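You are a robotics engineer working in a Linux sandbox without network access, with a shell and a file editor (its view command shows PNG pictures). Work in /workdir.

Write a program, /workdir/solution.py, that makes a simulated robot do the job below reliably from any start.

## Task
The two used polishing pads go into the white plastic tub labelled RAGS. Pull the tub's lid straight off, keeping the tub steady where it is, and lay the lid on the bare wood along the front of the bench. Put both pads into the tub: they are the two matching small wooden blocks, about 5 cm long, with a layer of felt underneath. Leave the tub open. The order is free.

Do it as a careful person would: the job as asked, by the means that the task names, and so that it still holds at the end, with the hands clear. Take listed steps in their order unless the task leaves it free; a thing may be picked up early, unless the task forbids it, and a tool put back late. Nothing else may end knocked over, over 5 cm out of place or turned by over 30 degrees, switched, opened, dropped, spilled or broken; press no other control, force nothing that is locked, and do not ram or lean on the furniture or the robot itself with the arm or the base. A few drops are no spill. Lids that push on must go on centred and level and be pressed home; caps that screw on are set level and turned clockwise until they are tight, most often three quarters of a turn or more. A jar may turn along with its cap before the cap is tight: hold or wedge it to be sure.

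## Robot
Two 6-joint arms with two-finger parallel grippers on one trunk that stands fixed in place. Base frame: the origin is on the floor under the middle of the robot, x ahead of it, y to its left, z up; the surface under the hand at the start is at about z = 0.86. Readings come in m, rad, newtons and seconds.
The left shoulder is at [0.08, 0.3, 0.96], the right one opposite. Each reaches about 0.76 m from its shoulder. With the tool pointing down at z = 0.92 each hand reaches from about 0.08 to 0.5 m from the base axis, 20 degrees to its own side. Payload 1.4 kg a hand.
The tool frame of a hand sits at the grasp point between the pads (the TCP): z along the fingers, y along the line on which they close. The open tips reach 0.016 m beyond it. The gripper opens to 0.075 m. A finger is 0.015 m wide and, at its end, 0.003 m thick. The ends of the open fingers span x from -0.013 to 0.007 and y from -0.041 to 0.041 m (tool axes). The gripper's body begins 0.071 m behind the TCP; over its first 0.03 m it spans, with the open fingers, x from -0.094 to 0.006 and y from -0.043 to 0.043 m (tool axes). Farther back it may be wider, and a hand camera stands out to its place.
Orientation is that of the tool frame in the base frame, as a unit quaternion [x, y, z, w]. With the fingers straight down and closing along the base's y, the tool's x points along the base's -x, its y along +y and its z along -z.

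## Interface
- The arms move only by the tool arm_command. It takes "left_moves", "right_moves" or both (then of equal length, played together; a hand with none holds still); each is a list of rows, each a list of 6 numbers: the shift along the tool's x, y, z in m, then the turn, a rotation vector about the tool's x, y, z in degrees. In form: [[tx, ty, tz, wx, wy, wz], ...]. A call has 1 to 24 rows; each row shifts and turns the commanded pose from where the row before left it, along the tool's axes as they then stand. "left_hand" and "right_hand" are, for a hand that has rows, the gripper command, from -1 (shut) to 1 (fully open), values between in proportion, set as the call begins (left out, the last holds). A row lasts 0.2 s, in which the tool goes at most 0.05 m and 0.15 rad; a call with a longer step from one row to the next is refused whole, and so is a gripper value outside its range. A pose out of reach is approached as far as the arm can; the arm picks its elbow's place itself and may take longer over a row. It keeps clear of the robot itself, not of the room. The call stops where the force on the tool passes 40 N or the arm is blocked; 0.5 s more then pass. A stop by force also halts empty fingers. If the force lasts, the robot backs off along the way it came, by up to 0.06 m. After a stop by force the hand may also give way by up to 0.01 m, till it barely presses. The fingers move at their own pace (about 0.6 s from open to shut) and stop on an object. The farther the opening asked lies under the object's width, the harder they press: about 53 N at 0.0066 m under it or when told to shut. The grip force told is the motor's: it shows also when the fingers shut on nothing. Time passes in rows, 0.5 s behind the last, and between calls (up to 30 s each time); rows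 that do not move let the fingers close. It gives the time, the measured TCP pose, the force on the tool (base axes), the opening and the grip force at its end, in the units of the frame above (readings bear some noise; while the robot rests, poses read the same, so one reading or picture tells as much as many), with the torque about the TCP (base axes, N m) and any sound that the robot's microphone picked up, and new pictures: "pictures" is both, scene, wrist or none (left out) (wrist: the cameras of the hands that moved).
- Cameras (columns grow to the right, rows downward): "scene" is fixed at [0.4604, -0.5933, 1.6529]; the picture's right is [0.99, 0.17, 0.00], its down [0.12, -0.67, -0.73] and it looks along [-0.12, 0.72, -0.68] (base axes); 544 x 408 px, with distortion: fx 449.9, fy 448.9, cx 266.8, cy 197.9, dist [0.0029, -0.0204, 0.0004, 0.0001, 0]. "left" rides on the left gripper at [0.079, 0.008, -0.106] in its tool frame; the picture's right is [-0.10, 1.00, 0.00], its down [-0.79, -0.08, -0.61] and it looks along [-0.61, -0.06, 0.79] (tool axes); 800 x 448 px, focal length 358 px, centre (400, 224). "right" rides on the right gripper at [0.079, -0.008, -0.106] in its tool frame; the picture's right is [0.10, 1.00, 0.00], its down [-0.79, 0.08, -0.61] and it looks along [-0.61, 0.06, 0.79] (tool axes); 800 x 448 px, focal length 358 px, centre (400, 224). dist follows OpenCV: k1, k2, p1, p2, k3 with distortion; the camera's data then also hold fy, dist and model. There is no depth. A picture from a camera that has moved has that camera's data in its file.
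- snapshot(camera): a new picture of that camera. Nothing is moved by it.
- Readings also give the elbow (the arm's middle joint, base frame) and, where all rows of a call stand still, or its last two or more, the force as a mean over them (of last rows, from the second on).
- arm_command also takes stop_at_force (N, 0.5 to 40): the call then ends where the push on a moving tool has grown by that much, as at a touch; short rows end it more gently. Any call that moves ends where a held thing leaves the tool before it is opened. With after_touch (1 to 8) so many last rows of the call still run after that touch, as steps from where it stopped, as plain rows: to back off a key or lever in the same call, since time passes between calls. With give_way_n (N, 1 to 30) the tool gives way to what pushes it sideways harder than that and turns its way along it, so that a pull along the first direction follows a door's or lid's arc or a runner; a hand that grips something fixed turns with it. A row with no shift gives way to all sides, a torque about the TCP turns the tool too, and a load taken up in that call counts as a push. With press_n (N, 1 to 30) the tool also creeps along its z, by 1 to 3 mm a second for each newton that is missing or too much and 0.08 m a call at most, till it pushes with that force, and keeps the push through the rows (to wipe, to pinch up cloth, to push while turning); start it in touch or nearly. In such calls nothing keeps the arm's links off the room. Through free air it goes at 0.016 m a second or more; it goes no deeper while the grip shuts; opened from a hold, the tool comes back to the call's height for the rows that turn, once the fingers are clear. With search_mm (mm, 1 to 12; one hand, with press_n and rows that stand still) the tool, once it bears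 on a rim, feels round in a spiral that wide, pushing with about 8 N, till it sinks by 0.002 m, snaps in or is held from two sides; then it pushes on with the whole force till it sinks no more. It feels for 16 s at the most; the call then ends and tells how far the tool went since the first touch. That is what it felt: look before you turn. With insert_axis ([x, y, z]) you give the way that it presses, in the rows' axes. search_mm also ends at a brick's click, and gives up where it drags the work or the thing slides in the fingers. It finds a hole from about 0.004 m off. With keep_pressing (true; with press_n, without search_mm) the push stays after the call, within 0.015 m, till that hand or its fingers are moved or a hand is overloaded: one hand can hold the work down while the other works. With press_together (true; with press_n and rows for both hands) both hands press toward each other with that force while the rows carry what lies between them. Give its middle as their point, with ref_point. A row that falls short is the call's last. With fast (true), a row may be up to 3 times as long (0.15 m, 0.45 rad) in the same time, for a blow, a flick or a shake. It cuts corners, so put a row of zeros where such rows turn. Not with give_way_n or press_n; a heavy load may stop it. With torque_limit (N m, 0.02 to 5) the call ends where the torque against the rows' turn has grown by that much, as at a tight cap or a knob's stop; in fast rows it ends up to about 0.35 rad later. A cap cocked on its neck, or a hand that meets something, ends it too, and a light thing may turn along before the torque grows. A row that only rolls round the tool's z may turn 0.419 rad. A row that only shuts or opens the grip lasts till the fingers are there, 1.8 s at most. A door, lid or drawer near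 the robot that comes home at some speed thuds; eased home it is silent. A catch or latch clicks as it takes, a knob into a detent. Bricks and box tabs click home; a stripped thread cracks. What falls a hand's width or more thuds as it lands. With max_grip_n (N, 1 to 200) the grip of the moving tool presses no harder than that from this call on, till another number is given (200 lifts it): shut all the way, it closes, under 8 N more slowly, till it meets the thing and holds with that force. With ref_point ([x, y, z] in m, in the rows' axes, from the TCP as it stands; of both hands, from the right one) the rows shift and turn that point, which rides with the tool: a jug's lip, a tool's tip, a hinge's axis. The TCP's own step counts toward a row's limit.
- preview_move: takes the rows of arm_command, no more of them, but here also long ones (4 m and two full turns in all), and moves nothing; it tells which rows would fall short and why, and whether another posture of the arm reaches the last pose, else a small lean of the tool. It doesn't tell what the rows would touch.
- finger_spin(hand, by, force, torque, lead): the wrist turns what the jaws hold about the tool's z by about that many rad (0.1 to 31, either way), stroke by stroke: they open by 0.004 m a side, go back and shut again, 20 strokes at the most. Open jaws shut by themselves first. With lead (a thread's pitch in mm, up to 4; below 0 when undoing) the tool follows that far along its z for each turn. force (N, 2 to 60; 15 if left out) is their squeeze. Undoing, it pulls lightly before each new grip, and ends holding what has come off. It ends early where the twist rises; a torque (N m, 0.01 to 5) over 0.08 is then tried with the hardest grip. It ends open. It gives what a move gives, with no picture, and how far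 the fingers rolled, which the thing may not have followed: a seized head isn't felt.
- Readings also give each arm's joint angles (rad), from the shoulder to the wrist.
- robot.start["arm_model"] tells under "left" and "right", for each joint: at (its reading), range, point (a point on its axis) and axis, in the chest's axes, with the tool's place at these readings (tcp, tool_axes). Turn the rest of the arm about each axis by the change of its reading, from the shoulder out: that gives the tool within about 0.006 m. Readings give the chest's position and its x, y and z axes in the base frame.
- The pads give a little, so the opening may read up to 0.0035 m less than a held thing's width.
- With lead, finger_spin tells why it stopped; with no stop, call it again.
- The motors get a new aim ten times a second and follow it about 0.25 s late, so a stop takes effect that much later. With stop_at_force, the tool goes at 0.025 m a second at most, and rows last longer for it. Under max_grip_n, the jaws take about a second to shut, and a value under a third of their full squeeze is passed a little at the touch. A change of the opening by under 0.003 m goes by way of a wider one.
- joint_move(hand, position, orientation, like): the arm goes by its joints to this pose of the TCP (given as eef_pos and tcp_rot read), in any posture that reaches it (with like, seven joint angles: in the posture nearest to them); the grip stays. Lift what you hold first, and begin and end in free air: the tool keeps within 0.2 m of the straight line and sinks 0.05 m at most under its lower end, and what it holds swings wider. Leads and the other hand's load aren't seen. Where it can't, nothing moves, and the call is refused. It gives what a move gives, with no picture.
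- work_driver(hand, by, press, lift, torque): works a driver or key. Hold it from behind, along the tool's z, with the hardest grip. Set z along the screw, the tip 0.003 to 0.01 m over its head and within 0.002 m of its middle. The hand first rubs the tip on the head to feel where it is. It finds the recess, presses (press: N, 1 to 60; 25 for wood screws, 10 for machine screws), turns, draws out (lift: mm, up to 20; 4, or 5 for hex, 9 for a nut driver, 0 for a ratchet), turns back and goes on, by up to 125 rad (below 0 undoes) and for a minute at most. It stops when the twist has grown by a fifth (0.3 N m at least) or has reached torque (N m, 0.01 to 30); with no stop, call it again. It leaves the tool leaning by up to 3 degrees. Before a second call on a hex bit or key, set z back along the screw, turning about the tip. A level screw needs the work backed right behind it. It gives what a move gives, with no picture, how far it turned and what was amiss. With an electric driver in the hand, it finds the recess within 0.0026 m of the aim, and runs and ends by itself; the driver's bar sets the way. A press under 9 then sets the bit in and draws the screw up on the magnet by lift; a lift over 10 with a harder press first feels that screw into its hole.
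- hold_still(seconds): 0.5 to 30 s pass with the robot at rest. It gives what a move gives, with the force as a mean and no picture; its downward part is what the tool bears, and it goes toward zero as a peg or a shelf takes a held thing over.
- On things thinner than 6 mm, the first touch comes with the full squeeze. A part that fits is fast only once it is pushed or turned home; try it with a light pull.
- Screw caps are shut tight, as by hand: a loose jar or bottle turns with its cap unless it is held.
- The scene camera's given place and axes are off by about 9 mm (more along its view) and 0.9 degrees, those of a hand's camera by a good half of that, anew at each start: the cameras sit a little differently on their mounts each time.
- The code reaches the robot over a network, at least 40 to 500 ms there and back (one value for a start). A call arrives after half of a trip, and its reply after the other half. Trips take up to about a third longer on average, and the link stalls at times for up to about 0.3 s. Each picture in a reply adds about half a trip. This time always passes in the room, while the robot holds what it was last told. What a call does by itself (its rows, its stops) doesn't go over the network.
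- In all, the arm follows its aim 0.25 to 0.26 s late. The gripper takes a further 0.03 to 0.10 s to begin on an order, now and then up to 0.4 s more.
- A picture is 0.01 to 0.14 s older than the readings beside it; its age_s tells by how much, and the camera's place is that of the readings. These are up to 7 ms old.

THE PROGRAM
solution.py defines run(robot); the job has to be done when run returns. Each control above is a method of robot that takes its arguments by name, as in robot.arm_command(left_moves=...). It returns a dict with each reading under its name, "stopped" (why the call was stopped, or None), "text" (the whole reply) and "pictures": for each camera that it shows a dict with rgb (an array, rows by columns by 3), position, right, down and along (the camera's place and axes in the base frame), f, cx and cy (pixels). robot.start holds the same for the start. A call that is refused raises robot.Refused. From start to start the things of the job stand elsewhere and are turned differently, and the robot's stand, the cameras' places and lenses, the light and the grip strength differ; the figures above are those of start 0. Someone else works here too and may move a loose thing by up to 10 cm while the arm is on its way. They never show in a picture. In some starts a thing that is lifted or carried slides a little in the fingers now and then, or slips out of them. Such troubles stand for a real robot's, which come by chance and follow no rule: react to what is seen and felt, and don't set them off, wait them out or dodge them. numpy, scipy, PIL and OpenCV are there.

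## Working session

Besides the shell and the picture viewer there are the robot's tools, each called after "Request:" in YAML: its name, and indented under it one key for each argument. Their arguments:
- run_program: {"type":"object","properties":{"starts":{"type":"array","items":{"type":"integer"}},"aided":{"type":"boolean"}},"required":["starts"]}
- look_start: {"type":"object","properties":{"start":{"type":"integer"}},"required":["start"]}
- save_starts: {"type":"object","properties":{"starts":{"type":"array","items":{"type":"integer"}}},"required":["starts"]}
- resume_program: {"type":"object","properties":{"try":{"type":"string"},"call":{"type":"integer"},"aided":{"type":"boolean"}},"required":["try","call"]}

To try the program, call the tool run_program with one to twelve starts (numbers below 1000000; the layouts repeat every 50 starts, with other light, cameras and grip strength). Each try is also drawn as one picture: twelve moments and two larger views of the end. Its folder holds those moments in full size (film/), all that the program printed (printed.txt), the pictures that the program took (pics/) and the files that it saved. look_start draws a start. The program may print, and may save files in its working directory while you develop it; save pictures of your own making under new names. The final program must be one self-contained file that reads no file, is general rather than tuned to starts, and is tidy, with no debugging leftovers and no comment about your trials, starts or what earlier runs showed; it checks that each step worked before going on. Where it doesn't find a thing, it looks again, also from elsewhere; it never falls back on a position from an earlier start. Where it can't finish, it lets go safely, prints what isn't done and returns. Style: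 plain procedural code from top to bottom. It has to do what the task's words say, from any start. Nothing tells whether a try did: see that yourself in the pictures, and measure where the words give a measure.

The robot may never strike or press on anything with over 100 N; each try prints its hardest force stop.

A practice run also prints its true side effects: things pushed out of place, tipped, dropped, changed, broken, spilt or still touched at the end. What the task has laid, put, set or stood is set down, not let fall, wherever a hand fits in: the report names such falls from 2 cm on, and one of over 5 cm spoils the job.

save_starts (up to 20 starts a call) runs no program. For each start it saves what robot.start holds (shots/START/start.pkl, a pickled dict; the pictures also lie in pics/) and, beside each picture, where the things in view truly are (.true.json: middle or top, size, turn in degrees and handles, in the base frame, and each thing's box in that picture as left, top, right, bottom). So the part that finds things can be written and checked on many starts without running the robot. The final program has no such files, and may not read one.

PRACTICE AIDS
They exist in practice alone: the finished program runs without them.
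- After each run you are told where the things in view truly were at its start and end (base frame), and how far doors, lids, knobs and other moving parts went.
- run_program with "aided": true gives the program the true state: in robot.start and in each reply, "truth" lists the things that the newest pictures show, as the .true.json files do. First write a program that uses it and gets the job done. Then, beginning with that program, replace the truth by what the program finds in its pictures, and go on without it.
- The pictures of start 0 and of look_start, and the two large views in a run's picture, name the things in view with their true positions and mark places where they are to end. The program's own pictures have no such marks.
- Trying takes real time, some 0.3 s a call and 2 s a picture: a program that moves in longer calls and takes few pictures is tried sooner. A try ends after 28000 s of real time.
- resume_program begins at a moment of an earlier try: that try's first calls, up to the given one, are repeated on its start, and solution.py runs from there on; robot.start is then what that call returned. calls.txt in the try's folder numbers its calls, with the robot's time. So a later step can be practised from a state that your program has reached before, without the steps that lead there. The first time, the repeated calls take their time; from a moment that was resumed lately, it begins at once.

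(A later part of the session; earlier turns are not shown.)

Request:
run_program:
  starts: [240,241,242,243,244,245,246,247,248,249]

```text
start 240: the program ran to its end; ended at 203 s after 103 calls; force stops 0; side effects: none; picture: runs/091_start240/film.png
truly, at the start (base frame, m): white tub middle [0.547, 0.047, 0.935], turned -162.0 degrees; felt oil pad middle [0.572, -0.149, 0.874], turned -21.0 degrees; felt wax pad middle [0.524, -0.287, 0.874], turned 13.0 degrees; first new fret middle [0.667, 0.415, 0.894], slid to 0.0 (shut 0.0, open 0.002); guitar bridge middle [0.695, -0.265, 0.869], turned -10.0 degrees; white tub lid middle [0.547, 0.047, 1.014], turned -162.0 degrees; second new fret middle [0.701, 0.415, 0.894], slid to 0.0 (shut 0.0, open 0.002); sanding block middle [0.715, 0.22, 0.878], turned -2.0 degrees; steel screw dish middle [0.695, -0.165, 0.872], turned -90.0 degrees; oil dish middle [0.695, 0.13, 0.874], turned -90.0 degrees; third new fret middle [0.733, 0.415, 0.894], slid to 0.0 (shut 0.0, open 0.002); green buffing compound bar middle [0.753, -0.318, 0.871], turned -84.0 degrees; practice fingerboard middle [0.745, 0.415, 0.875], turned -90.0 degrees; old toothbrush middle [0.765, -0.17, 0.871], turned -88.0 degrees; fret hammer middle [0.775, 0.325, 0.87], turned 0.0 degrees; bone nut blank middle [0.735, 0.045, 0.866], turned -82.0 degrees
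truly, at the end (base frame, m): white tub middle [0.551, 0.044, 0.935], turned -160.0 degrees; bench front strip top [0.505, -0.7, 0.86], turned -90.0 degrees; white tub lid middle [0.523, 0.24, 0.863], turned -88.0 degrees
truly, parts that move: first new fret slides from 0 (shut) to 2 (open) mm: 0 at the start, 0 to 0 on the way, 0 at the end; second new fret slides from 0 (shut) to 2 (open) mm: 0 at the start, 0 to 0 on the way, 0 at the end; third new fret slides from 0 (shut) to 2 (open) mm: 0 at the start, 0 to 0 on the way, 0 at the end; D tuning key turns from 0 (shut) to 360 (open) degrees: -0 at the start, -0 to -0 on the way, -0 at the end; A tuning key turns from 0 (shut) to 360 (open) degrees: -0 at the start, -0 to -0 on the way, -0 at the end; low E tuning key turns from 0 (shut) to 360 (open) degrees: -0 at the start, -0 to -0 on the way, -0 at the end; pickup selector switch turns from -22 (shut) to 22 (open) degrees: -0 at the start, -0 to -0 on the way, -0 at the end; high E tuning key turns from 0 (shut) to 360 (open) degrees: 0 at the start, 0 to 0 on the way, 0 at the end

start 241: the program ran to its end; ended at 202 s after 106 calls; force stops 0; side effects: none; picture: runs/091_start241/film.png
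truly, at the start (base frame, m): white tub middle [0.507, 0.131, 0.935], turned -7.0 degrees; felt oil pad middle [0.572, -0.198, 0.874], turned -163.0 degrees; felt wax pad middle [0.531, -0.095, 0.874], turned 88.0 degrees; white tub lid middle [0.507, 0.131, 1.014], turned -7.0 degrees; guitar bridge middle [0.695, -0.265, 0.869], turned -10.0 degrees; steel screw dish middle [0.695, -0.165, 0.872], turned -90.0 degrees; green buffing compound bar middle [0.753, -0.318, 0.871], turned -84.0 degrees
truly, at the end (base frame, m): white tub middle [0.511, 0.134, 0.935], turned -7.0 degrees; bench front strip top [0.505, -0.7, 0.86], turned -90.0 degrees; felt wax pad middle [0.469, 0.146, 0.89], turned -93.0 degrees; white tub lid middle [0.496, -0.348, 0.863], turned -96.0 degrees
truly, parts that move: low E tuning key turns from 0 (shut) to 360 (open) degrees: -0 at the start, -0 to -0 on the way, -0 at the end; A tuning key turns from 0 (shut) to 360 (open) degrees: -0 at the start, -0 to -0 on the way, -0 at the end; D tuning key turns from 0 (shut) to 360 (open) degrees: -0 at the start, -0 to -0 on the way, -0 at the end; pickup selector switch turns from -22 (shut) to 22 (open) degrees: -0 at the start, -0 to -0 on the way, -0 at the end; high E tuning key turns from 0 (shut) to 360 (open) degrees: 0 at the start, 0 to 0 on the way, 0 at the end; B tuning key turns from 0 (shut) to 360 (open) degrees: 0 at the start, 0 to 0 on the way, 0 at the end

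start 242: the program ran to its end; ended at 220 s after 100 calls; force stops 0; side effects: none; picture: runs/091_start242/film.png
truly, at the start (base frame, m): white tub middle [0.553, 0.11, 0.935], turned 90.0 degrees; bench front strip top [0.505, -0.6, 0.86], turned -90.0 degrees; felt oil pad middle [0.572, -0.236, 0.874], turned 95.0 degrees; felt wax pad middle [0.437, -0.232, 0.874], turned 26.0 degrees; white tub lid middle [0.553, 0.11, 1.014], turned 90.0 degrees; oil dish middle [0.695, 0.23, 0.874], turned -90.0 degrees; bone nut blank middle [0.735, 0.145, 0.866], turned -82.0 degrees; practice fingerboard middle [0.745, 0.515, 0.875], turned -90.0 degrees; D tuning key middle [0.799, 0.215, 0.905], turned to -0.0 degrees (shut 0.0, open 360.0); guitar bridge middle [0.695, -0.165, 0.869], turned -10.0 degrees; A tuning key middle [0.799, 0.18, 0.914], turned to -0.0 degrees (shut 0.0, open 360.0); low E tuning key middle [0.799, 0.145, 0.922], turned to -0.0 degrees (shut 0.0, open 360.0)
truly, at the end (base frame, m): white tub middle [0.559, 0.11, 0.935], turned 88.0 degrees; bench front strip top [0.505, -0.6, 0.86], turned -90.0 degrees; felt oil pad middle [0.574, 0.093, 0.893], turned 99.0 degrees
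truly, parts that move: D tuning key turns from 0 (shut) to 360 (open) degrees: -0 at the start, -0 to -0 on the way, -0 at the end; A tuning key turns from 0 (shut) to 360 (open) degrees: -0 at the start, -0 to -0 on the way, -0 at the end; low E tuning key turns from 0 (shut) to 360 (open) degrees: -0 at the start, -0 to -0 on the way, -0 at the end; pickup selector switch turns from -22 (shut) to 22 (open) degrees: -0 at the start, -0 to -0 on the way, -0 at the end; first new fret slides from 0 (shut) to 2 (open) mm: 0 at the start, 0 to 0 on the way, 0 at the end; bass thumbwheel turns from 0 (shut) to 360 (open) degrees: 0 at the start, 0 to 0 on the way, 0 at the end

start 243: the program ran to its end; ended at 265 s after 117 calls; force stops 0; side effects: none; picture: runs/091_start243/film.png
truly, at the start (base frame, m): white tub middle [0.477, 0.123, 0.935], turned -12.0 degrees; felt oil pad middle [0.399, -0.102, 0.874], turned 124.0 degrees; felt wax pad middle [0.504, -0.219, 0.874], turned 34.0 degrees; white tub lid middle [0.477, 0.123, 1.014], turned -12.0 degrees; sanding block middle [0.665, 0.27, 0.878], turned -2.0 degrees; first new fret middle [0.617, 0.465, 0.894], slid to 0.0 (shut 0.0, open 0.002); oil dish middle [0.645, 0.18, 0.874], turned -90.0 degrees; second new fret middle [0.651, 0.465, 0.894], slid to 0.0 (shut 0.0, open 0.002); pickup screw middle [0.638, -0.115, 0.869], turned -77.0 degrees; steel screw dish middle [0.645, -0.115, 0.872], turned -90.0 degrees; pickup screw middle [0.649, -0.118, 0.869], turned -109.0 degrees; practice fingerboard middle [0.695, 0.465, 0.875], turned -90.0 degrees; bone nut blank middle [0.685, 0.095, 0.866], turned -82.0 degrees; fret hammer middle [0.725, 0.375, 0.87], turned 0.0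 degrees; old toothbrush middle [0.715, -0.12, 0.871], turned -88.0 degrees; D tuning key middle [0.749, 0.165, 0.905], turned to -0.0 degrees (shut 0.0, open 360.0)
truly, at the end (base frame, m): white tub middle [0.486, 0.128, 0.935], turned -10.0 degrees; bench front strip top [0.455, -0.65, 0.86], turned -90.0 degrees; felt oil pad middle [0.453, 0.134, 0.88], turned 67.0 degrees; white tub lid middle [0.458, -0.383, 0.863], turned -92.0 degrees; first new fret middle [0.617, 0.465, 0.894], slid to 0.0 (shut 0.0, open 0.002); second new fret middle [0.651, 0.465, 0.894], slid to 0.0 (shut 0.0, open 0.002)
truly, parts that move: first new fret slides from 0 (shut) to 2 (open) mm: 0 at the start, 0 to 0 on the way, 0 at the end; second new fret slides from 0 (shut) to 2 (open) mm: 0 at the start, 0 to 0 on the way, 0 at the end; D tuning key turns from 0 (shut) to 360 (open) degrees: -0 at the start, -0 to -0 on the way, -0 at the end; low E tuning key turns from 0 (shut) to 360 (open) degrees: -0 at the start, -0 to -0 on the way, -0 at the end; A tuning key turns from 0 (shut) to 360 (open) degrees: -0 at the start, -0 to -0 on the way, -0 at the end; pickup selector switch turns from -22 (shut) to 22 (open) degrees: -0 at the start, -0 to -0 on the way, -0 at the end; third new fret slides from 0 (shut) to 2 (open) mm: 0 at the start, 0 to 0 on the way, 0 at the end

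start 244: the program ran to its end; ended at 222 s after 98 calls; force stops 0; side effects: none; picture: runs/091_start244/film.png
truly, at the start (base frame, m): white tub middle [0.535, 0.038, 0.935], turned -137.0 degrees; felt oil pad middle [0.497, -0.323, 0.874], turned -109.0 degrees; felt wax pad middle [0.408, -0.097, 0.874], turned -25.0 degrees; guitar bridge middle [0.695, -0.265, 0.869], turned -10.0 degrees; white tub lid middle [0.535, 0.038, 1.014], turned -137.0 degrees; steel screw dish middle [0.695, -0.165, 0.872], turned -90.0 degrees; pickup screw middle [0.699, -0.168, 0.869], turned -109.0 degrees; oil dish middle [0.695, 0.13, 0.874], turned -90.0 degrees; green buffing compound bar middle [0.753, -0.318, 0.871], turned -84.0 degrees; pickup selector switch middle [0.75, -0.434, 0.967], turned to -0.0 degrees (shut -22.0, open 22.0); old toothbrush middle [0.765, -0.17, 0.871], turned -88.0 degrees
truly, at the end (base frame, m): white tub middle [0.536, 0.035, 0.935], turned -136.0 degrees; bench front strip top [0.505, -0.7, 0.86], turned -90.0 degrees; felt oil pad middle [0.531, 0.06, 0.878], turned -132.0 degrees; felt wax pad middle [0.544, 0.022, 0.88], turned -124.0 degrees; white tub lid middle [0.503, 0.262, 0.863], turned -88.0 degrees
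truly, parts that move: pickup selector switch turns from -22 (shut) to 22 (open) degrees: -0 at the start, -0 to -0 on the way, -0 at the end; first new fret slides from 0 (shut) to 2 (open) mm: 0 at the start, 0 to 0 on the way, 0 at the end; second new fret slides from 0 (shut) to 2 (open) mm: 0 at the start, 0 to 0 on the way, 0 at the end; third new fret slides from 0 (shut) to 2 (open) mm: 0 at the start, 0 to 0 on the way, 0 at the end; A tuning key turns from 0 (shut) to 360 (open) degrees: -0 at the start, -0 to -0 on the way, -0 at the end; D tuning key turns from 0 (shut) to 360 (open) degrees: -0 at the start, -0 to -0 on the way, -0 at the end; low E tuning key turns from 0 (shut) to 360 (open) degrees: -0 at the start, -0 to -0 on the way, -0 at the end; bass thumbwheel turns from 0 (shut) to 360 (open) degrees: 0 at the start, 0 to 0 on the way, 0 at the end

start 245: the program ran to its end; ended at 206 s after 103 calls; force stops 0; side effects: none; picture: runs/091_start245/film.png
truly, at the start (base frame, m): white tub middle [0.561, 0.164, 0.935], turned 85.0 degrees; felt oil pad middle [0.59, -0.22, 0.874], turned 71.0 degrees; felt wax pad middle [0.471, -0.249, 0.874], turned -35.0 degrees; white tub lid middle [0.561, 0.164, 1.014], turned 85.0 degrees; guitar bridge middle [0.695, -0.215, 0.869], turned -10.0 degrees; sanding block middle [0.715, 0.27, 0.878], turned -2.0 degrees; oil dish middle [0.695, 0.18, 0.874], turned -90.0 degrees; steel screw dish middle [0.695, -0.115, 0.872], turned -90.0 degrees; green buffing compound bar middle [0.753, -0.268, 0.871], turned -84.0 degrees; pickup selector switch middle [0.75, -0.384, 0.967], turned to -0.0 degrees (shut -22.0, open 22.0); bone nut blank middle [0.735, 0.095, 0.866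], turned -82.0 degrees; old toothbrush middle [0.765, -0.12, 0.871], turned -88.0 degrees; D tuning key middle [0.799, 0.165, 0.905], turned to -0.0 degrees (shut 0.0, open 360.0); A tuning key middle [0.799, 0.13, 0.914], turned to -0.0 degrees (shut 0.0, open 360.0)
truly, at the end (base frame, m): white tub middle [0.564, 0.168, 0.935], turned 86.0 degrees; bench front strip top [0.505, -0.65, 0.86], turned -90.0 degrees; felt wax pad middle [0.574, 0.152, 0.88], turned -77.0 degrees
truly, parts that move: pickup selector switch turns from -22 (shut) to 22 (open) degrees: -0 at the start, -0 to -0 on the way, -0 at the end; D tuning key turns from 0 (shut) to 360 (open) degrees: -0 at the start, -0 to -0 on the way, -0 at the end; A tuning key turns from 0 (shut) to 360 (open) degrees: -0 at the start, -0 to -0 on the way, -0 at the end; low E tuning key turns from 0 (shut) to 360 (open) degrees: -0 at the start, -0 to -0 on the way, -0 at the end; first new fret slides from 0 (shut) to 2 (open) mm: 0 at the start, 0 to 0 on the way, 0 at the end; bass thumbwheel turns from 0 (shut) to 360 (open) degrees: 0 at the start, 0 to 0 on the way, 0 at the end

start 246: the program ran to its end; ended at 232 s after 103 calls; force stops 0; side effects: none; picture: runs/091_start246/film.png
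truly, at the start (base frame, m): white tub middle [0.558, 0.157, 0.935], turned -74.0 degrees; bench front strip top [0.505, -0.45, 0.86], turned -90.0 degrees; felt oil pad middle [0.451, 0.056, 0.874], turned 175.0 degrees; felt wax pad middle [0.446, -0.067, 0.874], turned 93.0 degrees; white tub lid middle [0.558, 0.157, 1.014], turned -74.0 degrees; pickup screw middle [0.688, 0.085, 0.869], turned -77.0 degrees; sanding block middle [0.715, 0.47, 0.878], turned -2.0 degrees; steel screw dish middle [0.695, 0.085, 0.872], turned -90.0 degrees; pickup screw middle [0.699, 0.082, 0.869], turned -109.0 degrees; pickup selector switch middle [0.75, -0.184, 0.967], turned to -0.0 degrees (shut -22.0, open 22.0); guitar bridge middle [0.695, -0.015, 0.869], turned -10.0 degrees; old toothbrush middle [0.765, 0.08, 0.871], turned -88.0 degrees; green battery middle [0.66, -0.635, 0.887], turned -90.0 degrees; green buffing compound bar middle [0.753, -0.068, 0.871], turned -84.0 degrees; bass thumbwheel middle [0.811, -0.388, 0.971], turned to 0.0 degrees (shut 0.0, open 360.0)
truly, at the end (base frame, m): white tub middle [0.562, 0.157, 0.935], turned -73.0 degrees; bench front strip top [0.505, -0.45, 0.86], turned -90.0 degrees; felt oil pad middle [0.586, 0.163, 0.88], turned 110.0 degrees; felt wax pad middle [0.554, 0.144, 0.878], turned 122.0 degrees; white tub lid middle [0.51, -0.19, 0.863], turned -167.0 degrees
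truly, parts that move: pickup selector switch turns from -22 (shut) to 22 (open) degrees: -0 at the start, -0 to -0 on the way, -0 at the end; bass thumbwheel turns from 0 (shut) to 360 (open) degrees: 0 at the start, 0 to 0 on the way, 0 at the end; first new fret slides from 0 (shut) to 2 (open) mm: 0 at the start, 0 to 0 on the way, 0 at the end; second new fret slides from 0 (shut) to 2 (open) mm: 0 at the start, 0 to 0 on the way, 0 at the end; A tuning key turns from 0 (shut) to 360 (open) degrees: -0 at the start, -0 to -0 on the way, -0 at the end; low E tuning key turns from 0 (shut) to 360 (open) degrees: -0 at the start, -0 to -0 on the way, -0 at the end; D tuning key turns from 0 (shut) to 360 (open) degrees: -0 at the start, -0 to -0 on the way, -0 at the end

start 247: the program ran to its end; ended at 236 s after 107 calls; force stops 0; side effects: none; picture: runs/091_start247/film.png
truly, at the start (base frame, m): white tub middle [0.523, 0.136, 0.935], turned -92.0 degrees; felt oil pad middle [0.602, -0.102, 0.874], turned 80.0 degrees; felt wax pad middle [0.443, -0.077, 0.874], turned -57.0 degrees; white tub lid middle [0.523, 0.136, 1.014], turned -92.0 degrees; guitar bridge middle [0.695, -0.215, 0.869], turned -10.0 degrees; oil dish middle [0.695, 0.18, 0.874], turned -90.0 degrees; steel screw dish middle [0.695, -0.115, 0.872], turned -90.0 degrees
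truly, at the end (base frame, m): white tub middle [0.53, 0.138, 0.935], turned -91.0 degrees; bench front strip top [0.505, -0.65, 0.86], turned -90.0 degrees; felt oil pad middle [0.527, 0.156, 0.88], turned 14.0 degrees; felt wax pad middle [0.53, 0.108, 0.88], turned -15.0 degrees; white tub lid middle [0.509, -0.242, 0.863], turned -114.0 degrees
truly, parts that move: low E tuning key turns from 0 (shut) to 360 (open) degrees: -0 at the start, -0 to -0 on the way, -0 at the end; A tuning key turns from 0 (shut) to 360 (open) degrees: -0 at the start, -0 to -0 on the way, -0 at the end; D tuning key turns from 0 (shut) to 360 (open) degrees: -0 at the start, -0 to -0 on the way, -0 at the end; first new fret slides from 0 (shut) to 2 (open) mm: 0 at the start, 0 to 0 on the way, 0 at the end; pickup selector switch turns from -22 (shut) to 22 (open) degrees: -0 at the start, -0 to -0 on the way, -0 at the end; third new fret slides from 0 (shut) to 2 (open) mm: 0 at the start, 0 to 0 on the way, 0 at the end

start 248: the program ran to its end; ended at 257 s after 111 calls; force stops 0; side effects: none; picture: runs/091_start248/film.png
truly, at the start (base frame, m): white tub middle [0.549, 0.162, 0.935], turned 93.0 degrees; bench front strip top [0.505, -0.65, 0.86], turned -90.0 degrees; felt oil pad middle [0.514, -0.084, 0.874], turned 59.0 degrees; felt wax pad middle [0.524, -0.276, 0.874], turned -69.0 degrees; white tub lid middle [0.549, 0.162, 1.014], turned 93.0 degrees; guitar bridge middle [0.695, -0.215, 0.869], turned -10.0 degrees; oil dish middle [0.695, 0.18, 0.874], turned -90.0 degrees; steel screw dish middle [0.695, -0.115, 0.872], turned -90.0 degrees; green buffing compound bar middle [0.753, -0.268, 0.871], turned -84.0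 degrees; pickup selector switch middle [0.75, -0.384, 0.967], turned to -0.0 degrees (shut -22.0, open 22.0); practice fingerboard middle [0.745, 0.465, 0.875], turned -90.0 degrees; bone nut blank middle [0.735, 0.095, 0.866], turned -82.0 degrees; old toothbrush middle [0.765, -0.12, 0.871], turned -88.0 degrees; A tuning key middle [0.799, 0.13, 0.914], turned to -0.0 degrees (shut 0.0, open 360.0)
truly, at the end (base frame, m): white tub middle [0.553, 0.165, 0.935], turned 93.0 degrees; bench front strip top [0.505, -0.65, 0.86], turned -90.0 degrees; felt oil pad middle [0.555, 0.137, 0.893], turned 109.0 degrees; white tub lid middle [0.507, -0.438, 0.863], turned -10.0 degrees
truly, parts that move: pickup selector switch turns from -22 (shut) to 22 (open) degrees: -0 at the start, -0 to -0 on the way, -0 at the end; A tuning key turns from 0 (shut) to 360 (open) degrees: -0 at the start, -0 to -0 on the way, -0 at the end; first new fret slides from 0 (shut) to 2 (open) mm: 0 at the start, 0 to 0 on the way, 0 at the end; low E tuning key turns from 0 (shut) to 360 (open) degrees: -0 at the start, -0 to -0 on the way, -0 at the end; D tuning key turns from 0 (shut) to 360 (open) degrees: -0 at the start, -0 to -0 on the way, -0 at the end; bass thumbwheel turns from 0 (shut) to 360 (open) degrees: 0 at the start, 0 to 0 on the way, 0 at the end

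start 249: the program ran to its end; ended at 282 s after 117 calls; force stops 0; side effects: none; picture: runs/091_start249/film.png
truly, at the start (base frame, m): white tub middle [0.509, 0.016, 0.935], turned -175.0 degrees; felt oil pad middle [0.542, -0.21, 0.874], turned 6.0 degrees; felt wax pad middle [0.402, -0.233, 0.874], turned -62.0 degrees; oil dish middle [0.695, 0.23, 0.874], turned -90.0 degrees; sanding block middle [0.715, 0.32, 0.878], turned -2.0 degrees; white tub lid middle [0.509, 0.016, 1.014], turned -175.0 degrees; bone nut blank middle [0.735, 0.145, 0.866], turned -82.0 degrees; D tuning key middle [0.799, 0.215, 0.905], turned to -0.0 degrees (shut 0.0, open 360.0); practice fingerboard middle [0.745, 0.515, 0.875], turned -90.0 degrees; guitar bridge middle [0.695, -0.165, 0.869], turned -10.0 degrees; A tuning key middle [0.799, 0.18, 0.914], turned to -0.0 degrees (shut 0.0, open 360.0); fret hammer middle [0.775, 0.425, 0.87], turned 0.0 degrees; low E tuning key middle [0.799, 0.145, 0.922], turned to -0.0 degrees (shut 0.0, open 360.0)
truly, at the end (base frame, m): white tub middle [0.516, 0.018, 0.935], turned -179.0 degrees; bench front strip top [0.505, -0.6, 0.86], turned -90.0 degrees; felt oil pad middle [0.505, 0.01, 0.88], turned 101.0 degrees; white tub lid middle [0.516, 0.3, 0.863], turned 136.0 degrees
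truly, parts that move: D tuning key turns from 0 (shut) to 360 (open) degrees: -0 at the start, -0 to -0 on the way, -0 at the end; A tuning key turns from 0 (shut) to 360 (open) degrees: -0 at the start, -0 to -0 on the way, -0 at the end; low E tuning key turns from 0 (shut) to 360 (open) degrees: -0 at the start, -0 to -0 on the way, -0 at the end; pickup selector switch turns from -22 (shut) to 22 (open) degrees: -0 at the start, -0 to -0 on the way, -0 at the end; high E tuning key turns from 0 (shut) to 360 (open) degrees: 0 at the start, 0 to 0 on the way, 0 at the end; bass thumbwheel turns from 0 (shut) to 360 (open) degrees: 0 at the start, 0 to 0 on the way, 0 at the end
Setback: the right camera does not show the pad where it was expected.
```

```bash
cd /workdir && cmp solution.py dev/final_v3.py && echo "solution = v3"; ls runs/091_start240 runs/091_start240/film; for d in runs/091*; do echo "$d: $(cat $d/printed.txt | tr '\n' ' ')"; done; python3 -c "
from PIL import Image; print(Image.open('runs/091_start240/film.png').size)"
```

```text
solution = v3
runs/091_start240:
calls.txt
film
film.png
pics
printed.txt
solution.py

runs/091_start240/film:
00_0s.png
01_8s.png
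02_25s.png
03_44s.png
04_62s.png
05_81s.png
06_96s.png
07_117s.png
08_135s.png
09_156s.png
10_175s.png
11_203s.png
runs/091_start240: 
runs/091_start241: 
runs/091_start242: 
runs/091_start243: 
runs/091_start244: 
runs/091_start245: 
runs/091_start246: 
runs/091_start247: 
runs/091_start248: 
runs/091_start249: Setback: the right camera does not show the pad where it was expected. 
(1280, 1000)
```

```bash
cd /workdir && python3 - <<'E'
from PIL import Image, ImageDraw
for part,ks in enumerate((range(240,245),range(245,250))):
    W=Image.new('RGB',(1920,1560//3*3//1),(0,0,0))
    W=Image.new('RGB',(1800,1020))
    for i,k in enumerate(ks):
        f=Image.open(f'runs/091_start{k}/film.png').crop((0,520,1280,1000)).resize((900,338),Image.LANCZOS)
        ImageDraw.Draw(f).text((5,320),str(k),fill=(255,255,0))
        W.paste(f,(900*(i%2),340*(i//2)))
    W.save(f'dev/end091_{part}.png')
E
```

```text
(no output)
```

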